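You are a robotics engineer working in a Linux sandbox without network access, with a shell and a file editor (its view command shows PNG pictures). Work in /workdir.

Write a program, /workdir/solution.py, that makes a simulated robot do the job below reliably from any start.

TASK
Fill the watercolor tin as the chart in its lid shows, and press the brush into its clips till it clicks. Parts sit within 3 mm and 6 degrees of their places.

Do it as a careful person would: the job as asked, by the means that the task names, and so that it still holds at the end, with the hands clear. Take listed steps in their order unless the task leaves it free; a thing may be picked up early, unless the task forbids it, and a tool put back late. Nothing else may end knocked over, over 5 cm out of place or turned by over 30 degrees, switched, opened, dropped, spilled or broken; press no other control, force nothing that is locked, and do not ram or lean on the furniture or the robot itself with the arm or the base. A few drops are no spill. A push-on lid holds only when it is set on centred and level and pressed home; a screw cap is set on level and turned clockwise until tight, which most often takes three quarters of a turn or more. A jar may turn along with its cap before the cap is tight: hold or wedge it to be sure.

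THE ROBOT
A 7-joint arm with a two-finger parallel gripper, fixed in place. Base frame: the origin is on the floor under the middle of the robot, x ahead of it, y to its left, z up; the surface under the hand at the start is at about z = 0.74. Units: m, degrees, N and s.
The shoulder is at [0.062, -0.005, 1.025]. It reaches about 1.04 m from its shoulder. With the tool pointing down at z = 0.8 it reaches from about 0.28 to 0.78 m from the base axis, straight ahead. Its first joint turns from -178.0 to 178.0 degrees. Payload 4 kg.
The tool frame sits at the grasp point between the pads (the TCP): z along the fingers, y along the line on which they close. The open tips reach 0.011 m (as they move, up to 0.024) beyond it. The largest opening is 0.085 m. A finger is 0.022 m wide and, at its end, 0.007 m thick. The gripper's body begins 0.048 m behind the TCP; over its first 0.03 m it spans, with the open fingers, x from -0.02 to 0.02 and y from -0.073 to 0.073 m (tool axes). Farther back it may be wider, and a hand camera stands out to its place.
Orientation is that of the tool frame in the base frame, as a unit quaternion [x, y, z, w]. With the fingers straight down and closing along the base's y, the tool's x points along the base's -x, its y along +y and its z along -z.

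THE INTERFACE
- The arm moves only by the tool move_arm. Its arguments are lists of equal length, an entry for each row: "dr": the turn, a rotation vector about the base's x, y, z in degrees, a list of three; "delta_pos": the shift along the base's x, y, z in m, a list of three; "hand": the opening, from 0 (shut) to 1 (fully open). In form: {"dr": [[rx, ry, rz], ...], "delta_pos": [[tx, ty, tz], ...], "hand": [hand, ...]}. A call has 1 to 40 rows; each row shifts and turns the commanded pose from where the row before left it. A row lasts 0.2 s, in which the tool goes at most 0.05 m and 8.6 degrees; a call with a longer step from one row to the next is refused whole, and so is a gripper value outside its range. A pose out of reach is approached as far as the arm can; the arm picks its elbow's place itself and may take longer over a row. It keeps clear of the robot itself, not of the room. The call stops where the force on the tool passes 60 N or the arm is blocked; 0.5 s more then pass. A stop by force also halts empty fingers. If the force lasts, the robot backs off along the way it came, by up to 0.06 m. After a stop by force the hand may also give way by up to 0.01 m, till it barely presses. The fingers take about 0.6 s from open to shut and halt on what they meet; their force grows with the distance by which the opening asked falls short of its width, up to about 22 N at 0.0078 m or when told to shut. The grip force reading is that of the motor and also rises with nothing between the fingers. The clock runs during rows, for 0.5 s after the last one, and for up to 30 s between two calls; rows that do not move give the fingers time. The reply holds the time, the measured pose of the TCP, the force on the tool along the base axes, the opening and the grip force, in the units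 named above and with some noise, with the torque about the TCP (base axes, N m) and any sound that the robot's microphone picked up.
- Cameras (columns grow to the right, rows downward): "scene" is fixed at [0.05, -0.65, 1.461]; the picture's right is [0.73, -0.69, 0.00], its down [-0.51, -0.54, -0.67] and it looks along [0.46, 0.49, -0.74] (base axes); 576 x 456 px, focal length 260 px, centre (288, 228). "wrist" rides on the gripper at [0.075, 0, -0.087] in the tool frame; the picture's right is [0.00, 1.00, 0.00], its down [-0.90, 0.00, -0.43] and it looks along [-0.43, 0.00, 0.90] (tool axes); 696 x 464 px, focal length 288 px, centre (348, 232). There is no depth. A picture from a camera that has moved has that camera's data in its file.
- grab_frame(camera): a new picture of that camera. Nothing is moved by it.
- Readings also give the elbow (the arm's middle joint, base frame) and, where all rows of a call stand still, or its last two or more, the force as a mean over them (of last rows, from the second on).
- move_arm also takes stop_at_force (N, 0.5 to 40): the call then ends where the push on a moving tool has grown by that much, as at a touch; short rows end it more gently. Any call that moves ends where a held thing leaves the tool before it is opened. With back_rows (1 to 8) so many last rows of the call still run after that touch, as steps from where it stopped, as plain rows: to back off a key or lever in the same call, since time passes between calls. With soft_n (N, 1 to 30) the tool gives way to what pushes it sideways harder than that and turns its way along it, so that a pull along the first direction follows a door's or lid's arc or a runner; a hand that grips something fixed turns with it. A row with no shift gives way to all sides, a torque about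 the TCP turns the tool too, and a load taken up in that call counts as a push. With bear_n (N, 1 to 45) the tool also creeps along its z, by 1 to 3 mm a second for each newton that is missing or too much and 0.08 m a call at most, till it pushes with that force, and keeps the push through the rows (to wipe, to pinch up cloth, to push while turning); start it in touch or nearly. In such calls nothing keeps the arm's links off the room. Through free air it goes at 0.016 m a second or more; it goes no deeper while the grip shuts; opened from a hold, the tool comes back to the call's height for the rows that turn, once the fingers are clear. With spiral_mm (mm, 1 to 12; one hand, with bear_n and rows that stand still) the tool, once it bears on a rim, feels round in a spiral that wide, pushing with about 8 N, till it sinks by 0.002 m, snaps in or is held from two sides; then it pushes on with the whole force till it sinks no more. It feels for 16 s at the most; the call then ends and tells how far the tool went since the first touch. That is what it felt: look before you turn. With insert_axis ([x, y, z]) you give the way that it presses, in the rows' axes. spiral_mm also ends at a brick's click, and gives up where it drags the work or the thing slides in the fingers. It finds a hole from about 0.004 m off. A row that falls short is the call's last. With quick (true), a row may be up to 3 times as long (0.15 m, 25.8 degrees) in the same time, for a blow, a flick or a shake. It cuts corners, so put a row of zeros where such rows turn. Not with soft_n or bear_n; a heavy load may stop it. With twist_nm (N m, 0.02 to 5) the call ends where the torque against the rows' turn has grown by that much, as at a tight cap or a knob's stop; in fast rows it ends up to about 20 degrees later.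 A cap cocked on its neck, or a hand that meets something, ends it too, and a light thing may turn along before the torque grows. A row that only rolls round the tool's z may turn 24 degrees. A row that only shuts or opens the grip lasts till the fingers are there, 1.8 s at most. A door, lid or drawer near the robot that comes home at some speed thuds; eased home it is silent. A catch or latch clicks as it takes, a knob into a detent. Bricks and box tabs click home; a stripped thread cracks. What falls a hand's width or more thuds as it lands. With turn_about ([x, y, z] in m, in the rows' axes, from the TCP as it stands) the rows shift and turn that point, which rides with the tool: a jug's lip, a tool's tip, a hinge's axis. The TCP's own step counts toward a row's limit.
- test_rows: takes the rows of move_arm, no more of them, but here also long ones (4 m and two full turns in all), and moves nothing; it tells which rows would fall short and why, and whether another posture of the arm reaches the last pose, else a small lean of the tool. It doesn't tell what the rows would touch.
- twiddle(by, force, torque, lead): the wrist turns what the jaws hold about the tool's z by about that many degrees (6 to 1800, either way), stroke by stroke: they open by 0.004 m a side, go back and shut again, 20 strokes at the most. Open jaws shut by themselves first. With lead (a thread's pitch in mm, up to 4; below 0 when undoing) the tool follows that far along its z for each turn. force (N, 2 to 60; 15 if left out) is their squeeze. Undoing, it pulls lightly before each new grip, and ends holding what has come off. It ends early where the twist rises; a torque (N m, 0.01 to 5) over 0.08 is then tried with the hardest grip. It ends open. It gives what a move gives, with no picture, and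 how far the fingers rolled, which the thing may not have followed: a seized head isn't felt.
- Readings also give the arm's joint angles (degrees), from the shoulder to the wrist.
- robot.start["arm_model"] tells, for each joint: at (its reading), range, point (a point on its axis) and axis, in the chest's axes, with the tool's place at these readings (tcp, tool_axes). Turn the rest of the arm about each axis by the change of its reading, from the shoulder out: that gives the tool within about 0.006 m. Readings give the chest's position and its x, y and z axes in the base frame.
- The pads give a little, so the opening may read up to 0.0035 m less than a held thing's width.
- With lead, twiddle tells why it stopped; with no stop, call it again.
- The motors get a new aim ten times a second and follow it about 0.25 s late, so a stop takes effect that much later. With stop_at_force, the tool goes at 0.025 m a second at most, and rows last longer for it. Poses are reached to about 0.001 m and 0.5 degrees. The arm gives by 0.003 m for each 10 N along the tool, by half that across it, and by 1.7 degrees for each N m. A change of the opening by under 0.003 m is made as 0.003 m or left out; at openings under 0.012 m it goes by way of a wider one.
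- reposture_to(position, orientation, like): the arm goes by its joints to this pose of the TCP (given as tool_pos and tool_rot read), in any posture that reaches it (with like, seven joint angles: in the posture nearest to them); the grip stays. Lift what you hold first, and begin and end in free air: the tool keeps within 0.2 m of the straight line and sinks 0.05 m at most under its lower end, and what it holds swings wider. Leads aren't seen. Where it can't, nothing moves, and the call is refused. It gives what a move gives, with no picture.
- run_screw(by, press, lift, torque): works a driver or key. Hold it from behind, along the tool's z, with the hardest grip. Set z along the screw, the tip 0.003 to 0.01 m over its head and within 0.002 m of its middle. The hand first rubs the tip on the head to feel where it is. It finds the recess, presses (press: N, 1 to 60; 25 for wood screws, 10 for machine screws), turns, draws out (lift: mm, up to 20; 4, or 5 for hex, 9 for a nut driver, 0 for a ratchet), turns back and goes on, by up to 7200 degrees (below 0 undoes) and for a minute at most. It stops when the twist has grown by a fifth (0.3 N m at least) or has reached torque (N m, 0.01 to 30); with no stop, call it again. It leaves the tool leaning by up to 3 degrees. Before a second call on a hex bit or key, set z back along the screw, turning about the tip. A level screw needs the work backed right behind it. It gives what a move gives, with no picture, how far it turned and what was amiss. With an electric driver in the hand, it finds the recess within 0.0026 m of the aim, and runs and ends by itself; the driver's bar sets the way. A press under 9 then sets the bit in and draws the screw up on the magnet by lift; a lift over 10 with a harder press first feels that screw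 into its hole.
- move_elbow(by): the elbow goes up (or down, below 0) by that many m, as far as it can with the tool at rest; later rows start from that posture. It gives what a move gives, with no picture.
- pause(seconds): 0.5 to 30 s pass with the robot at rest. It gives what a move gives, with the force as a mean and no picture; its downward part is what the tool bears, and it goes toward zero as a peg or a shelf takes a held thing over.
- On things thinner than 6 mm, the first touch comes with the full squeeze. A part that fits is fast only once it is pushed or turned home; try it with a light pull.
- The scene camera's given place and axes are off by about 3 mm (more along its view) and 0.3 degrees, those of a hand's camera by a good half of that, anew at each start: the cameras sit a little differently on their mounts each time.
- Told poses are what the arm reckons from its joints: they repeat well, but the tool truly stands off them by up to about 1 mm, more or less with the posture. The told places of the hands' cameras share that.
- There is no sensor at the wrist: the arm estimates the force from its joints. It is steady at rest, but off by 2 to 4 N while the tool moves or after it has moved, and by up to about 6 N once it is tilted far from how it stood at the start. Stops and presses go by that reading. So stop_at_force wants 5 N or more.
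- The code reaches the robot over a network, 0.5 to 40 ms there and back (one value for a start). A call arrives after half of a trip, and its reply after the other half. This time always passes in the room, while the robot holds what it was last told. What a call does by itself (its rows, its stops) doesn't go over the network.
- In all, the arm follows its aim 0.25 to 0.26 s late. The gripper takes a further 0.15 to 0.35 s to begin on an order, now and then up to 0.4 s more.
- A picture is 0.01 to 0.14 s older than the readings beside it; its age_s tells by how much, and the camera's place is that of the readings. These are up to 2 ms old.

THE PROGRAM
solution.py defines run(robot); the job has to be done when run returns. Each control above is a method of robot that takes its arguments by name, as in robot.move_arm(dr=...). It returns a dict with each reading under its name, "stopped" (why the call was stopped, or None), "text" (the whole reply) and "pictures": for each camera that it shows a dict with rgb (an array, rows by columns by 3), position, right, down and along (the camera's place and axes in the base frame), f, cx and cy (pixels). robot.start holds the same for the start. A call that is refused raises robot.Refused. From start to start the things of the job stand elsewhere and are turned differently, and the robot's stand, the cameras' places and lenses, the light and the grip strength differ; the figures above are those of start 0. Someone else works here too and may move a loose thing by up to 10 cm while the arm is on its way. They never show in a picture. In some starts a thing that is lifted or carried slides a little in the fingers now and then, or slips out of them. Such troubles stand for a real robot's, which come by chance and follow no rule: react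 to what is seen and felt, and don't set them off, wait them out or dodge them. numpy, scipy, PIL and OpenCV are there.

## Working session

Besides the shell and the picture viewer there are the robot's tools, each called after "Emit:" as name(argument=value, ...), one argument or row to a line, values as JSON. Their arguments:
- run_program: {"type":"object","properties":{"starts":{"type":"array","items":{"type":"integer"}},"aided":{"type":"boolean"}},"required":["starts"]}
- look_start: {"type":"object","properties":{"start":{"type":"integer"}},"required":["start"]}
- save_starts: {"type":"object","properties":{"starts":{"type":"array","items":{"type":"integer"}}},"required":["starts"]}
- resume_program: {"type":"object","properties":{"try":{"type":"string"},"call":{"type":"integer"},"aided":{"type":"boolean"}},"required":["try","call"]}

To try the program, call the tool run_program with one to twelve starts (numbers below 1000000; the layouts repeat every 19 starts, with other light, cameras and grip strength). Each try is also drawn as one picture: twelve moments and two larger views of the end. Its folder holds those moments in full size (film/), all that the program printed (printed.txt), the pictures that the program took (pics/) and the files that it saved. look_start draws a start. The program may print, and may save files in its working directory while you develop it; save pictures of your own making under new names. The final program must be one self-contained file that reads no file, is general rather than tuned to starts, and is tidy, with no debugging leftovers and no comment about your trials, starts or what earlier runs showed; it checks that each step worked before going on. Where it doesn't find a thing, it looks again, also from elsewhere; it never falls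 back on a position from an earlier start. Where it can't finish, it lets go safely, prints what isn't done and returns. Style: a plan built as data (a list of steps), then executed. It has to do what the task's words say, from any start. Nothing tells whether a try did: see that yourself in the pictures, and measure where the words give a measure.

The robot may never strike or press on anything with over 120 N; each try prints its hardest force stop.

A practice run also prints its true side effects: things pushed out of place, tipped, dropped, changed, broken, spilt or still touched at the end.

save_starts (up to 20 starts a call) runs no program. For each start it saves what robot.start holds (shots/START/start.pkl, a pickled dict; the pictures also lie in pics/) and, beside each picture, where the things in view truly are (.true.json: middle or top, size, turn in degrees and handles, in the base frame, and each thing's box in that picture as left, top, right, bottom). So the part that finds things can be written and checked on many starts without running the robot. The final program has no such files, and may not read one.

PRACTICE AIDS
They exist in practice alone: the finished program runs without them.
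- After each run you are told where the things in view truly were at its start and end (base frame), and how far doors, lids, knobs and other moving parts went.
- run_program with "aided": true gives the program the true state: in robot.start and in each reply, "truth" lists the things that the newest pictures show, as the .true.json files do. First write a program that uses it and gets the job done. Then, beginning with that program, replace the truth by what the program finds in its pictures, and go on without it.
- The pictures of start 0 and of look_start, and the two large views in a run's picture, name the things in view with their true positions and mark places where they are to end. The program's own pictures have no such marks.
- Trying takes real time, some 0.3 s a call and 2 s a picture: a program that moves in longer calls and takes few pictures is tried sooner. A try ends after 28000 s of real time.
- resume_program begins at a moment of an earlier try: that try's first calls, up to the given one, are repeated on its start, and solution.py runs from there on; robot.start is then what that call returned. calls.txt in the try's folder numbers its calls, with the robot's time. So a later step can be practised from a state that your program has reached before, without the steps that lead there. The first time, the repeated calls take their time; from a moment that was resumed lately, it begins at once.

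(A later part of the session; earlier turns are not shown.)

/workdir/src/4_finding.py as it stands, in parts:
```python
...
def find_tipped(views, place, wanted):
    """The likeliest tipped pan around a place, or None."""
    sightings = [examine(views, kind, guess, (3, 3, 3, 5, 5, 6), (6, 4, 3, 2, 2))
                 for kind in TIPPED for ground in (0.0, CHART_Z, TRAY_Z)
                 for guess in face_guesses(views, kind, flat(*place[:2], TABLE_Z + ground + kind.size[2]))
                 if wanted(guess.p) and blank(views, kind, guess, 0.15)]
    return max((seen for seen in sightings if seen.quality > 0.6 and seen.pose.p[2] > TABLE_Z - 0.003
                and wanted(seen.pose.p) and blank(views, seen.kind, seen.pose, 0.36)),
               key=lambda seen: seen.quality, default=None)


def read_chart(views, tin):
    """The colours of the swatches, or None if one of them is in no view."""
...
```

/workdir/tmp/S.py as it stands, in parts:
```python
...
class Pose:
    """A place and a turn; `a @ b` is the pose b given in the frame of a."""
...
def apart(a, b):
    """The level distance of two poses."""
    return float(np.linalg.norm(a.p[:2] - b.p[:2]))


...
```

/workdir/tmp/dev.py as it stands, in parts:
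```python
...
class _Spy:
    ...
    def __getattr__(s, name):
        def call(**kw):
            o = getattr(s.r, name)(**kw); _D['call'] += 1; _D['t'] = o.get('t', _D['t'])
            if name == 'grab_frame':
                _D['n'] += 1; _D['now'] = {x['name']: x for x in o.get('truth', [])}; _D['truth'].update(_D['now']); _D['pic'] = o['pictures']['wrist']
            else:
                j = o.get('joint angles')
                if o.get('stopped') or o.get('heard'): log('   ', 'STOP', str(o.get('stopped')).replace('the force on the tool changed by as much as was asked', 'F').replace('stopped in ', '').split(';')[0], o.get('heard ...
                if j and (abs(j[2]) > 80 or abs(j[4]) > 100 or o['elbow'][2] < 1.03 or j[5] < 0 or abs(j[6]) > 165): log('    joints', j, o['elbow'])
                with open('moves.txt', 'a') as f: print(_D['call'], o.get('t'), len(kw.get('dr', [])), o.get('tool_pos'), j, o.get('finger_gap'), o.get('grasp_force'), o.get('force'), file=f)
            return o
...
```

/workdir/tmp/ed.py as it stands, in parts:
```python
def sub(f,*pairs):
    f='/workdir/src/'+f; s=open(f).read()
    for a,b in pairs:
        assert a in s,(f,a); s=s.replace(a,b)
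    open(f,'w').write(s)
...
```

```bash
cd /workdir; cut -c1-190 runs/035_start20/log.txt | grep -vE 'in_place|survey|seen |STRAY BAD None|held change' | awk '!(/grasp/ && last~/grasp/){print}{last=$0}' | head -90
```

```text
[40 t2747 p19] == yellow watercolor pan
[40 t2747 p19]   SEARCH [0.69 0.02 0.77]
[69 t2795 p33]     joints [45.5, 29.5, -1.9, 109.6, 7.2, -1.1, -5.9] [0.209, 0.1439, 1.391]
[71 t2797 p34]     joints [22.0, 29.8, -1.4, 109.1, 7.1, -1.0, -5.7] [0.2561, 0.0731, 1.3901]
[73 t2801 p35]     joints [-2.2, 29.9, -1.6, 108.8, 6.9, -1.0, -5.5] [0.2691, -0.0139, 1.39]
[75 t2804 p36]     joints [-26.1, 30.1, -1.7, 108.2, 6.4, -0.6, -5.4] [0.2471, -0.0981, 1.3891]
[77 t2806 p37]     joints [-49.3, 30.3, -1.0, 107.9, 5.9, -0.1, -5.3] [0.1939, -0.1639, 1.3879]
[90 t2820 p44]   TUMBLE pan on its side [687.3  72.5 755.9] 124 2 0.86 truth [('brown ', [0.687, 0.07, 0.756], 90)]
[90 t2820 p44]   grasp [180, 0, 0, 0, 0, 0.006] r 0.63 room 6.4 cpu 0.0
[94 t2833 p44]   lower -0.4 drift [-0.1 -0.7] F -0.1
[99 t2841 p44]     joints [26.0, 45.2, 12.7, 128.3, 9.1, -45.7, -12.8] [0.3321, 0.126, 1.3198]
[100 t2842 p44]     joints [25.7, 50.8, 12.3, 127.7, 7.8, -50.6, -12.4] [0.3571, 0.1372, 1.2901]
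[101 t2844 p44]     joints [26.4, 54.3, 13.1, 127.2, 7.6, -53.6, -13.3] [0.3691, 0.147, 1.269]
[101 t2844 p44]   lower -0.1 drift [-0.1 -0.6] F -0.2
[102 t2845 p44]     joints [26.4, 54.3, 13.1, 127.2, 7.6, -53.6, -13.3] [0.3691, 0.147, 1.269]
[103 t2846 p44]     joints [26.2, 42.1, 13.0, 128.4, 9.9, -42.8, -13.2] [0.316, 0.1199, 1.3361]
[115 t2858 p50]   TUMBLE pan upside down [628.6 177.8 746.8] 18 0 0.92 truth [('brown ', [0.629, 0.177, 0.747], 180)]
[115 t2858 p50]   grasp [0, -22, 0, 0.005, 0, 0.006] r 0.595 room 10.8 cpu 0.0
[123 t2872 p50]   lower -0.2 drift [0.2 0.2] F 0.5
[128 t2880 p50]     joints [22.7, 45.9, 8.2, 128.2, 6.3, -46.5, -8.2] [0.3421, 0.112, 1.317]
[129 t2881 p50]     joints [22.5, 51.7, 7.9, 127.5, 5.5, -51.5, -7.9] [0.3679, 0.122, 1.285]
[130 t2883 p50]     joints [22.5, 55.0, 7.7, 126.9, 5.0, -54.2, -7.8] [0.3811, 0.127, 1.2648]
[130 t2883 p50]   lower 0.1 drift [-0.3  0.1] F -0.8
[131 t2884 p50]     joints [22.5, 55.0, 7.7, 126.9, 5.0, -54.1, -7.8] [0.3811, 0.127, 1.2648]
[132 t2885 p50]     joints [22.3, 42.9, 7.5, 128.4, 6.3, -43.6, -7.7] [0.328, 0.1042, 1.3321]
[144 t2895 p56]   TUMBLE pan on its side [628.3 178.8 753.3] 18 1 0.9 truth [('brown ', [0.628, 0.177, 0.753], 90)]
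[144 t2895 p56]   grasp [0, 0, 0, 0, 0, 0.006] r 0.596 room 45.4 cpu 0.0
[147 t2904 p56]   lower -1.0 drift [-0.2 -0.4] F 0.6
[152 t2912 p56]     joints [20.3, 45.0, 5.0, 128.0, 4.8, -45.2, -5.1] [0.341, 0.0979, 1.3219]
[153 t2913 p56]     joints [21.1, 50.6, 6.0, 127.5, 4.8, -50.3, -6.0] [0.366, 0.1119, 1.291]
[154 t2915 p56]     joints [20.9, 54.0, 5.9, 126.9, 4.4, -53.1, -5.9] [0.38, 0.1171, 1.272]
[154 t2915 p56]   lower 0.2 drift [ 0.5 -0.4] F 1.6
[155 t2916 p56]     joints [20.9, 54.2, 5.9, 126.9, 4.4, -53.2, -5.9] [0.381, 0.117, 1.2707]
[156 t2917 p56]     joints [20.8, 42.1, 5.6, 128.2, 5.4, -42.5, -5.8] [0.3258, 0.095, 1.336]
[168 t2928 p62]   SETBACK it is not to be found
[170 t2934 p62] == yellow watercolor pan
[170 t2934 p62]   SEARCH [0.63151547 0.17949906 0.74020231]
[205 t2987 p79]     joints [34.6, 25.0, -0.3, 118.5, 9.0, -5.5, -7.8] [0.2089, 0.0969, 1.406]
[207 t2989 p80]     joints [16.6, 25.2, -0.2, 118.4, 10.0, -5.6, -8.9] [0.233, 0.0461, 1.4058]
[209 t2992 p81]     joints [-1.1, 25.3, 0.0, 118.0, 10.8, -5.4, -9.8] [0.2399, -0.009, 1.405]
[211 t2995 p82]     joints [-19.0, 25.4, 0.1, 117.6, 11.6, -5.0, -10.8] [0.2288, -0.064, 1.405]
[213 t2997 p83]     joints [-36.7, 25.5, 0.3, 117.4, 12.4, -4.9, -11.8] [0.2021, -0.1132, 1.4049]
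[226 t3012 p90]   SETBACK it is not to be found
[228 t3018 p90] == yellow watercolor pan
[228 t3018 p90]   SEARCH [0.63151547 0.17949906 0.74020231]
[263 t3070 p107]     joints [41.6, 27.6, 0.2, 113.3, 11.5, -3.1, -11.1] [0.2091, 0.126, 1.398]
[265 t3073 p108]     joints [19.4, 28.0, -0.8, 112.9, 12.2, -3.0, -11.1] [0.248, 0.0601, 1.396]
[267 t3075 p109]     joints [-1.8, 28.1, -1.0, 112.6, 12.2, -2.7, -11.2] [0.2581, -0.012, 1.396]
[269 t3078 p110]     joints [-23.4, 28.2, -1.6, 112.2, 12.4, -2.5, -11.2] [0.2399, -0.084, 1.3959]
[271 t3080 p111]     joints [-43.2, 28.3, -0.3, 111.9, 12.2, -2.1, -11.4] [0.2017, -0.1401, 1.3948]
[284 t3093 p118]   SETBACK it is not to be found
[286 t3100 p118] == blue watercolor pan
[286 t3100 p118]   SEARCH [0.63 0.04 0.77]
[315 t3163 p132]     joints [46.9, 29.7, -0.5, 109.7, 11.5, -1.6, -10.5] [0.206, 0.1491, 1.39]
[317 t3166 p133]     joints [21.7, 30.0, -1.7, 109.4, 11.5, -1.5, -10.2] [0.2569, 0.073, 1.389]
[319 t3168 p134]     joints [-1.7, 30.1, -1.2, 108.7, 11.0, -0.6, -9.8] [0.2709, -0.012, 1.3891]
[321 t3171 p135]     joints [-26.0, 30.3, -1.5, 108.3, 10.7, -0.4, -9.3] [0.2481, -0.098, 1.3879]
[323 t3174 p136]     joints [-49.2, 30.4, -0.9, 108.1, 9.9, -0.4, -9.2] [0.195, -0.1649, 1.3881]
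[336 t3186 p143]   TUMBLE pan upside down [702.5  10.4 750.5] 110 1 0.65 truth [('yellow', [0.703, 0.009, 0.75], 180)]
[336 t3186 p143]   grasp [180, -22, 0, 0, 0.003, 0.006] r 0.641 room 6.7 cpu 0.0
[341 t3201 p143]   lower -1.0 drift [0.1 0.1] F 1.3
[346 t3209 p143]     joints [22.3, 45.1, -4.8, 127.8, -1.6, -44.6, 4.6] [0.3371, 0.108, 1.322]
[347 t3210 p143]     joints [22.4, 50.8, -4.6, 127.2, -1.2, -49.6, 4.5] [0.3629, 0.119, 1.2908]
[348 t3212 p143]     joints [22.5, 54.1, -4.5, 126.5, -1.0, -52.3, 4.5] [0.377, 0.1249, 1.272]
[348 t3212 p143]   lower -0.3 drift [ 0.4 -0. ] F 1.8
[349 t3213 p143]     joints [22.5, 54.1, -4.5, 126.5, -1.0, -52.3, 4.6] [0.377, 0.1249, 1.272]
[350 t3214 p143]     joints [22.2, 42.1, -5.0, 127.8, -1.9, -41.7, 4.7] [0.323, 0.1019, 1.3371]
[362 t3224 p149]   TUMBLE pan on its side [595.4 266.2 753.5] 27 1 0.85 truth [('yellow', [0.596, 0.265, 0.753], 90)]
[362 t3224 p149]   grasp [0, 0, 0, 0, 0, 0.006] r 0.599 room 34.9 cpu 0.0
[365 t3234 p149]   lower -1.1 drift [-0.4 -0.1] F 0.5
[370 t3241 p149]     joints [23.0, 45.2, -3.9, 127.9, -1.1, -44.8, 3.7] [0.3359, 0.111, 1.3218]
[371 t3242 p149]     joints [23.1, 50.8, -3.7, 127.3, -0.8, -49.8, 3.7] [0.3619, 0.123, 1.2911]
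[372 t3244 p149]     joints [23.2, 54.1, -3.6, 126.7, -0.6, -52.7, 3.7] [0.3751, 0.1288, 1.2721]
[372 t3244 p149]   lower 0.4 drift [0.3 0.6] F 1.3
[373 t3245 p149]     joints [23.2, 54.3, -3.6, 126.8, -0.6, -53.0, 3.7] [0.3759, 0.1289, 1.2709]
[374 t3246 p149]     joints [22.9, 42.2, -4.1, 128.0, -1.3, -42.2, 3.8] [0.3222, 0.1051, 1.337]
[386 t3256 p155]   SETBACK it is not to be found
[388 t3262 p155] == blue watercolor pan
[388 t3262 p155]   SEARCH [0.59536009 0.26716699 0.74034897]
[423 t3330 p172]     joints [33.6, 25.1, -1.9, 118.6, -2.0, -5.6, 2.8] [0.211, 0.094, 1.4061]
[425 t3332 p173]     joints [15.2, 25.3, -2.2, 118.2, -0.2, -5.4, 1.4] [0.2349, 0.042, 1.4049]
[427 t3335 p174]     joints [-2.6, 25.4, -2.0, 117.9, 1.2, -5.1, -0.1] [0.2401, -0.014, 1.4049]
[429 t3337 p175]     joints [-20.1, 25.5, -1.4, 117.7, 2.3, -5.0, -1.5] [0.228, -0.067, 1.405]
[431 t3340 p176]     joints [-38.4, 25.6, -1.8, 117.4, 3.9, -4.8, -2.8] [0.199, -0.1169, 1.404]
[444 t3354 p183]   SETBACK it is not to be found
[446 t3361 p183] == blue watercolor pan
[446 t3361 p183]   SEARCH [0.59536009 0.26716699 0.74034897]
[481 t3430 p200]     joints [40.0, 27.7, -1.6, 113.1, 3.0, -2.7, -2.0] [0.2129, 0.122, 1.3971]
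[483 t3433 p201]     joints [19.7, 27.9, -0.8, 113.0, 3.4, -2.9, -2.7] [0.2471, 0.061, 1.3969]
[485 t3435 p202]     joints [-2.4, 28.1, -1.8, 112.6, 4.3, -2.7, -3.1] [0.2581, -0.014, 1.396]
```

```bash
cd /workdir/tmp; cat > e1.py <<'E'
from ed import *
sub('4_finding.py',
 ("key=lambda seen: seen.quality, default=None)\n\n\ndef read_chart", "key=lambda seen: seen.quality - 4 * apart(seen.pose, Pose(place)), default=None)\n\n\ndef read_chart"))
E
python3 e1.py; sed -i 's/or j\[5\] < 0 or/or j[5] < -60 or/' dev.py; cd ..; cp -r src tmp/src_v17; ./build.sh '_DROP=1;ATTEMPTS=4;ROUNDS=1;_SEED=1'
```

```text
1744 solution.py
```

Emit:
run_program(
  starts=[21,24,27,30,33],
  aided=true,
)

```text
start 21: the program ran to its end; ended at 1629 s after 1100 calls; force stops 0; side effects: none; picture: runs/036_start21/film.png
truly, at the start (base frame, m): watercolor tin middle [0.597, 0.182, 0.75], turned -87.0 degrees; teal watercolor pan middle [0.596, 0.63, 0.747], turned -89.0 degrees; red watercolor pan middle [0.707, 0.675, 0.747], turned 58.0 degrees; black watercolor pan middle [0.463, 0.571, 0.747], turned -133.0 degrees; yellow watercolor pan middle [0.49, 0.374, 0.747], turned 49.0 degrees; pink watercolor pan middle [0.52, 0.445, 0.747], turned -134.0 degrees; brown watercolor pan middle [0.652, 0.372, 0.747], turned 165.0 degrees; green watercolor pan middle [0.37, 0.083, 0.747], turned 59.0 degrees; white watercolor pan middle [0.792, -0.197, 0.747], turned 61.0 degrees; purple watercolor pan middle [0.571, -0.146, 0.747], turned -65.0 degrees; orange watercolor pan middle [0.468, 0.102, 0.747], turned 95.0 degrees; grey watercolor pan middle [0.381, -0.074, 0.747], turned -137.0 degrees; blue watercolor pan middle [0.556, -0.056, 0.747], turned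 -160.0 degrees; small mixing cup middle [0.774, -0.017, 0.749], turned -145.0 degrees; yellow lifting sponge middle [0.68, 0.499, 0.749], turned -105.0 degrees; watercolor brush middle [0.723, -0.125, 0.754], turned -89.0 degrees
truly, at the end (base frame, m): watercolor tin middle [0.597, 0.182, 0.75], turned -87.0 degrees; teal watercolor pan middle [0.551, 0.263, 0.753], turned -87.0 degrees; red watercolor pan middle [0.637, 0.197, 0.753], turned 93.0 degrees; black watercolor pan middle [0.559, 0.123, 0.753], turned -87.0 degrees; yellow watercolor pan middle [0.633, 0.267, 0.753], turned 93.0 degrees; pink watercolor pan middle [0.639, 0.162, 0.753], turned -87.0 degrees; brown watercolor pan middle [0.555, 0.193, 0.753], turned -87.0 degrees; green watercolor pan middle [0.553, 0.228, 0.753], turned 93.0 degrees; white watercolor pan middle [0.631, 0.302, 0.753], turned 93.0 degrees; purple watercolor pan middle [0.64, 0.127, 0.753], turned -87.0 degrees; orange watercolor pan middle [0.635, 0.232, 0.753], turned 93.0 degrees; grey watercolor pan middle [0.557, 0.158, 0.753], turned -87.0 degrees; blue watercolor pan middle [0.549, 0.297, 0.753], turned -87.0 degrees; small mixing cup middle [0.644, 0.074, 0.754], turned 35.0 degrees; yellow lifting sponge middle [0.562, 0.069, 0.754], turned -87.0 degrees; watercolor brush middle [0.595, 0.212, 0.757], turned -87.0 degrees

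start 24: the program ran to its end; ended at 1623 s after 1130 calls; force stops 0; side effects: none; picture: runs/036_start24/film.png
truly, at the start (base frame, m): watercolor tin middle [0.498, 0.068, 0.75], turned 93.0 degrees; teal watercolor pan middle [0.729, 0.143, 0.747], turned 161.0 degrees; red watercolor pan middle [0.691, 0.322, 0.747], turned 121.0 degrees; black watercolor pan middle [0.635, 0.439, 0.747], turned 61.0 degrees; yellow watercolor pan middle [0.577, 0.287, 0.747], turned -91.0 degrees; pink watercolor pan middle [0.425, 0.35, 0.747], turned -114.0 degrees; brown watercolor pan middle [0.529, 0.551, 0.747], turned 80.0 degrees; green watercolor pan middle [0.774, -0.013, 0.747], turned 97.0 degrees; white watercolor pan middle [0.611, -0.294, 0.747], turned -120.0 degrees; purple watercolor pan middle [0.548, -0.118, 0.747], turned 67.0 degrees; orange watercolor pan middle [0.584, -0.354, 0.747], turned 112.0 degrees; grey watercolor pan middle [0.847, -0.152, 0.747], turned 130.0 degrees; blue watercolor pan middle [0.621, -0.096, 0.747], turned 69.0 degrees; small mixing cup middle [0.492, -0.22, 0.749], turned -67.0 degrees; yellow lifting sponge middle [0.484, 0.329, 0.749], turned -97.0 degrees; watercolor brush middle [0.71, -0.265, 0.754], turned -81.0 degrees
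truly, at the end (base frame, m): watercolor tin middle [0.498, 0.068, 0.75], turned 93.0 degrees; teal watercolor pan middle [0.543, -0.013, 0.753], turned -87.0 degrees; red watercolor pan middle [0.458, 0.053, 0.753], turned -87.0 degrees; black watercolor pan middle [0.536, 0.127, 0.753], turned 93.0 degrees; yellow watercolor pan middle [0.461, -0.017, 0.753], turned -87.0 degrees; pink watercolor pan middle [0.456, 0.087, 0.753], turned -87.0 degrees; brown watercolor pan middle [0.54, 0.058, 0.753], turned 93.0 degrees; green watercolor pan middle [0.542, 0.023, 0.753], turned -86.0 degrees; white watercolor pan middle [0.463, -0.052, 0.753], turned 93.0 degrees; purple watercolor pan middle [0.453, 0.123, 0.753], turned 93.0 degrees; orange watercolor pan middle [0.46, 0.018, 0.753], turned -87.0 degrees; grey watercolor pan middle [0.538, 0.092, 0.753], turned 93.0 degrees; blue watercolor pan middle [0.545, -0.047, 0.753], turned -87.0 degrees; small mixing cup middle [0.451, 0.177, 0.754], turned 127.0 degrees; yellow lifting sponge middle [0.532, 0.18, 0.754], turned 93.0 degrees; watercolor brush middle [0.499, 0.038, 0.757], turned 93.0 degrees

start 27: the program ran to its end; ended at 2363 s after 1515 calls; force stops 0; side effects: none; picture: runs/036_start27/film.png
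truly, at the start (base frame, m): watercolor tin middle [0.631, 0.09, 0.75], turned -101.0 degrees; teal watercolor pan middle [0.566, 0.335, 0.747], turned -88.0 degrees; red watercolor pan middle [0.488, 0.184, 0.747], turned -33.0 degrees; black watercolor pan middle [0.682, 0.301, 0.747], turned -46.0 degrees; yellow watercolor pan middle [0.352, 0.367, 0.747], turned -145.0 degrees; pink watercolor pan middle [0.626, 0.426, 0.747], turned 143.0 degrees; brown watercolor pan middle [0.49, 0.252, 0.747], turned -162.0 degrees; green watercolor pan middle [0.656, -0.102, 0.747], turned 80.0 degrees; white watercolor pan middle [0.464, -0.332, 0.747], turned -119.0 degrees; purple watercolor pan middle [0.45, -0.125, 0.747], turned 139.0 degrees; orange watercolor pan middle [0.605, -0.32, 0.747], turned -139.0 degrees; grey watercolor pan middle [0.518, -0.433, 0.747], turned -22.0 degrees; blue watercolor pan middle [0.578, -0.235, 0.747], turned 47.0 degrees; small mixing cup middle [0.529, -0.137, 0.749], turned 113.0 degrees; yellow lifting sponge middle [0.556, 0.532, 0.749], turned 147.0 degrees; watercolor brush middle [0.704, -0.245, 0.754], turned -75.0 degrees
truly, at the end (base frame, m): watercolor tin middle [0.631, 0.09, 0.75], turned -101.0 degrees; teal watercolor pan middle [0.606, 0.179, 0.753], turned -101.0 degrees; red watercolor pan middle [0.674, 0.096, 0.753], turned -101.0 degrees; black watercolor pan middle [0.58, 0.042, 0.753], turned 79.0 degrees; yellow watercolor pan middle [0.687, 0.164, 0.753], turned -101.0 degrees; pink watercolor pan middle [0.667, 0.061, 0.753], turned -101.0 degrees; brown watercolor pan middle [0.593, 0.11, 0.753], turned -101.0 degrees; green watercolor pan middle [0.6, 0.145, 0.753], turned 79.0 degrees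; white watercolor pan middle [0.694, 0.199, 0.753], turned 79.0 degrees; purple watercolor pan middle [0.66, 0.027, 0.753], turned -101.0 degrees; orange watercolor pan middle [0.681, 0.13, 0.753], turned -101.0 degrees; grey watercolor pan middle [0.587, 0.077, 0.753], turned -100.0 degrees; blue watercolor pan middle [0.613, 0.214, 0.753], turned 79.0 degrees; small mixing cup middle [0.693, 0.272, 0.749], turned 121.0 degrees; yellow lifting sponge middle [0.57, -0.011, 0.754], turned -101.0 degrees; watercolor brush middle [0.637, 0.12, 0.757], turned -101.0 degrees
Not done: the cup; it is not to be found.

start 30: the program ran to its end; ended at 1771 s after 1249 calls; force stops 0; side effects: none; picture: runs/036_start30/film.png
truly, at the start (base frame, m): watercolor tin middle [0.464, 0.049, 0.75], turned -9.0 degrees; teal watercolor pan middle [0.432, 0.4, 0.747], turned 29.0 degrees; red watercolor pan middle [0.662, -0.023, 0.747], turned 32.0 degrees; black watercolor pan middle [0.525, 0.523, 0.747], turned -97.0 degrees; yellow watercolor pan middle [0.53, 0.36, 0.747], turned -57.0 degrees; pink watercolor pan middle [0.69, 0.543, 0.747], turned 49.0 degrees; brown watercolor pan middle [0.66, 0.413, 0.747], turned 58.0 degrees; green watercolor pan middle [0.515, -0.132, 0.747], turned 93.0 degrees; white watercolor pan middle [0.726, 0.139, 0.747], turned -144.0 degrees; purple watercolor pan middle [0.609, -0.159, 0.747], turned -17.0 degrees; orange watercolor pan middle [0.655, -0.341, 0.747], turned 58.0 degrees; grey watercolor pan middle [0.555, -0.219, 0.747], turned -10.0 degrees; blue watercolor pan middle [0.48, -0.496, 0.747], turned 76.0 degrees; small mixing cup middle [0.769, -0.386, 0.749], turned -73.0 degrees;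 yellow lifting sponge middle [0.395, 0.334, 0.749], turned 131.0 degrees; watercolor brush middle [0.688, -0.208, 0.754], turned -102.0 degrees
truly, at the end (base frame, m): watercolor tin middle [0.464, 0.05, 0.75], turned -9.0 degrees; teal watercolor pan middle [0.376, 0.022, 0.753], turned -9.0 degrees; red watercolor pan middle [0.458, 0.092, 0.753], turned -9.0 degrees; black watercolor pan middle [0.514, 0.0, 0.753], turned 171.0 degrees; yellow watercolor pan middle [0.389, 0.103, 0.753], turned 171.0 degrees; pink watercolor pan middle [0.493, 0.086, 0.753], turned -9.0 degrees; brown watercolor pan middle [0.445, 0.012, 0.753], turned -9.0 degrees; green watercolor pan middle [0.411, 0.017, 0.753], turned 171.0 degrees; white watercolor pan middle [0.354, 0.108, 0.753], turned 171.0 degrees; purple watercolor pan middle [0.528, 0.081, 0.753], turned -9.0 degrees; orange watercolor pan middle [0.424, 0.097, 0.753], turned -9.0 degrees; grey watercolor pan middle [0.479, 0.006, 0.753], turned -10.0 degrees; blue watercolor pan middle [0.342, 0.028, 0.753], turned 171.0 degrees; small mixing cup middle [0.581, 0.073, 0.754], turned -81.0 degrees; yellow lifting sponge middle [0.567, -0.008, 0.754], turned -9.0 degrees; watercolor brush middle [0.435, 0.054, 0.757], turned -9.0 degrees

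start 33: the program ran to its end; ended at 1817 s after 1232 calls; force stops 0; side effects: none; picture: runs/036_start33/film.png
truly, at the start (base frame, m): watercolor tin middle [0.585, 0.2, 0.75], turned -90.0 degrees; teal watercolor pan middle [0.694, 0.462, 0.747], turned 176.0 degrees; red watercolor pan middle [0.571, 0.598, 0.747], turned 49.0 degrees; black watercolor pan middle [0.531, 0.477, 0.747], turned 30.0 degrees; yellow watercolor pan middle [0.713, 0.557, 0.747], turned 145.0 degrees; pink watercolor pan middle [0.479, 0.345, 0.747], turned 4.0 degrees; brown watercolor pan middle [0.419, 0.331, 0.747], turned 146.0 degrees; green watercolor pan middle [0.469, 0.097, 0.747], turned 30.0 degrees; white watercolor pan middle [0.566, -0.225, 0.747], turned -27.0 degrees; purple watercolor pan middle [0.49, -0.006, 0.747], turned -112.0 degrees; orange watercolor pan middle [0.747, -0.016, 0.747], turned 99.0 degrees; grey watercolor pan middle [0.597, -0.146, 0.747], turned 12.0 degrees; blue watercolor pan middle [0.438, -0.096, 0.747], turned 143.0 degrees; small mixing cup middle [0.512, -0.097, 0.749], turned 14.0 degrees; yellow lifting sponge middle [0.659, 0.638, 0.749], turned -98.0 degrees; watercolor brush middle [0.724, -0.15, 0.754], turned -96.0 degrees
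truly, at the end (base frame, m): watercolor tin middle [0.584, 0.201, 0.75], turned -90.0 degrees; teal watercolor pan middle [0.543, 0.284, 0.753], turned -90.0 degrees; red watercolor pan middle [0.625, 0.213, 0.753], turned 90.0 degrees; black watercolor pan middle [0.542, 0.144, 0.753], turned 90.0 degrees; yellow watercolor pan middle [0.625, 0.283, 0.753], turned -91.0 degrees; pink watercolor pan middle [0.624, 0.178, 0.753], turned 89.0 degrees; brown watercolor pan middle [0.542, 0.213, 0.753], turned -90.0 degrees; green watercolor pan middle [0.543, 0.249, 0.753], turned 89.0 degrees; white watercolor pan middle [0.625, 0.318, 0.753], turned 89.0 degrees; purple watercolor pan middle [0.624, 0.144, 0.753], turned -90.0 degrees; orange watercolor pan middle [0.625, 0.249, 0.753], turned -90.0 degrees; grey watercolor pan middle [0.542, 0.179, 0.753], turned 90.0 degrees; blue watercolor pan middle [0.544, 0.319, 0.753], turned -90.0 degrees; small mixing cup middle [0.624, 0.09, 0.754], turned -138.0 degrees; yellow lifting sponge middle [0.542, 0.09, 0.754], turned -90.0 degrees; watercolor brush middle [0.584, 0.231, 0.757], turned -91.0 degrees
```

```bash
cd /workdir; ls; wc -l src/*; cat build.sh; grep -nE 'DROPPED|STRAY|TUMBLE|SETBACK|SEARCH|Not done|==' runs/036_start27/log.txt | tail -60
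```

```text
build.sh
lib0.py
lib1.py
lib2.py
pics
runs
shots
solution.py
src
start0
tmp
  141 src/1_geometry.py
  178 src/2_things.py
  150 src/3_vision.py
  267 src/4_finding.py
  158 src/5_arm.py
  250 src/6_table.py
  450 src/7_job.py
 1594 total
#!/bin/bash
cd /workdir
if [ "$1" = clean ]; then cat src/[0-9]*.py > solution.py; else cat src/[0-9]*.py tmp/dev.py > solution.py; [ -n "$1" ] && echo "$1" >> solution.py; fi
python3 -c "import ast;ast.parse(open('solution.py').read())" && wc -l solution.py
248:[815 t1201 p203] == brown watercolor pan
249:[815 t1201 p203]   SEARCH [0.58964743 0.05191984 0.82300092]
251:[827 t1212 p209]   STRAY ok (array([587.6,  48.1, 760.3]), 85, 1, 0.96, True) truth ([0.588, 0.048, 0.759], -95.0, 0) cpu 26
267:[861 t1280 p214] == grey watercolor pan
272:[874 t1303 p216]   DROPPED grey watercolor pan (array([-190.,   53.,    7.]), -122.0, 180)
273:[874 t1303 p216]   SETBACK injected drop
274:[878 t1307 p216] == grey watercolor pan
275:[878 t1307 p216]   SEARCH [0.69843162 0.23067729 0.82258871]
277:[890 t1318 p222]   STRAY BAD None truth ([0.718, 0.268, 0.747], -122.0, 180) cpu 44
278:[928 t1395 p241]   TUMBLE pan upside down [717.2 268.4 747.2] 58 2 0.93 truth [('grey w', [0.718, 0.268, 0.747], 180)]
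282:[953 t1437 p247]   TUMBLE pan on its side [559.7 318.4 753.7] 33 1 0.97 truth [('grey w', [0.559, 0.318, 0.753], 90)]
294:[998 t1498 p257] == black watercolor pan
299:[1012 t1522 p259]   DROPPED black watercolor pan (array([ 68., -30.,  19.]), 84.0, 0)
300:[1012 t1522 p259]   SETBACK injected drop
301:[1016 t1526 p259] == black watercolor pan
302:[1016 t1526 p259]   SEARCH [0.59108237 0.03057427 0.8233188 ]
304:[1028 t1536 p265]   STRAY ok (array([588.8,  30.2, 760. ]), 84, 0, 0.98, True) truth ([0.589, 0.03, 0.759], 84.0, 0) cpu 18
319:[1060 t1593 p270] == yellow lifting sponge
331:[1089 t1633 p274]   DROPPED yellow lifting sponge (array([52., 44., 29.]), -88.0, 0)
332:[1089 t1633 p274]   SETBACK injected drop
333:[1093 t1637 p274] == yellow lifting sponge
334:[1093 t1637 p274]   SEARCH [0.66430263 0.03481002 0.8230707 ]
336:[1105 t1650 p280]   STRAY ok (array([664.3,  31.8, 769.8]), 92, 1, 0.94, True) truth ([0.664, 0.032, 0.769], -88.0, 0) cpu 7
352:[1141 t1701 p285] == small mixing cup
357:[1154 t1720 p287]   DROPPED small mixing cup (array([-189.,   28.,    9.]), 121.0, 180)
358:[1154 t1720 p287]   SETBACK injected drop
359:[1158 t1724 p287] == small mixing cup
360:[1158 t1724 p287]   SEARCH [0.67995051 0.22370214 0.82376541]
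362:[1170 t1735 p293]   STRAY BAD None truth ([0.693, 0.272, 0.749], 121.0, 180) cpu 29
363:[1196 t1800 p306]   SETBACK it is not to be found
364:[1198 t1803 p306] == small mixing cup
365:[1198 t1803 p306]   SEARCH [0.67995051 0.22370214 0.82376541]
367:[1210 t1815 p312]   STRAY BAD None truth ([0.693, 0.272, 0.749], 121.0, 180) cpu 29
368:[1236 t1874 p325]   SETBACK it is not to be found
369:[1238 t1876 p325] == small mixing cup
370:[1238 t1876 p325]   SEARCH [0.67995051 0.22370214 0.82376541]
372:[1250 t1887 p331]   STRAY BAD None truth ([0.693, 0.272, 0.749], 121.0, 180) cpu 31
373:[1276 t1950 p344]   SETBACK it is not to be found
389:[1290 t1964 p350] == small mixing cup
390:[1290 t1964 p350]   SEARCH [0.67995051 0.22370214 0.82376541]
392:[1302 t1976 p356]   STRAY BAD None truth ([0.693, 0.272, 0.749], 121.0, 180) cpu 31
393:[1328 t2041 p369]   SETBACK it is not to be found
394:[1330 t2043 p369] == small mixing cup
395:[1330 t2043 p369]   SEARCH [0.67995051 0.22370214 0.82376541]
397:[1342 t2055 p375]   STRAY BAD None truth ([0.693, 0.272, 0.749], 121.0, 180) cpu 31
403:[1368 t2117 p388]   SETBACK it is not to be found
406:[1370 t2119 p388] == small mixing cup
407:[1370 t2119 p388]   SEARCH [0.67995051 0.22370214 0.82376541]
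409:[1382 t2132 p394]   STRAY BAD None truth ([0.693, 0.272, 0.749], 121.0, 180) cpu 30
415:[1408 t2195 p407]   SETBACK it is not to be found
418:[1410 t2198 p407] == small mixing cup
419:[1410 t2198 p407]   SEARCH [0.67995051 0.22370214 0.82376541]
421:[1422 t2212 p413]   STRAY BAD None truth ([0.693, 0.272, 0.749], 121.0, 180) cpu 30
422:[1448 t2276 p426]   SETBACK it is not to be found
423:[1450 t2279 p426] == watercolor brush
428:[1464 t2299 p428]   DROPPED watercolor brush (array([-47.,  -6.,  25.]), -73.0, 15)
429:[1464 t2299 p428]   SETBACK injected drop
430:[1468 t2303 p428] == watercolor brush
431:[1468 t2303 p428]   SEARCH [0.63438838 0.1391962  0.82163569]
433:[1480 t2316 p434]   STRAY ok (array([633.4, 138.7, 766. ]), -73, 3, 0.97, True) truth ([0.634, 0.138, 0.765], -73.0, 15) cpu 10
```

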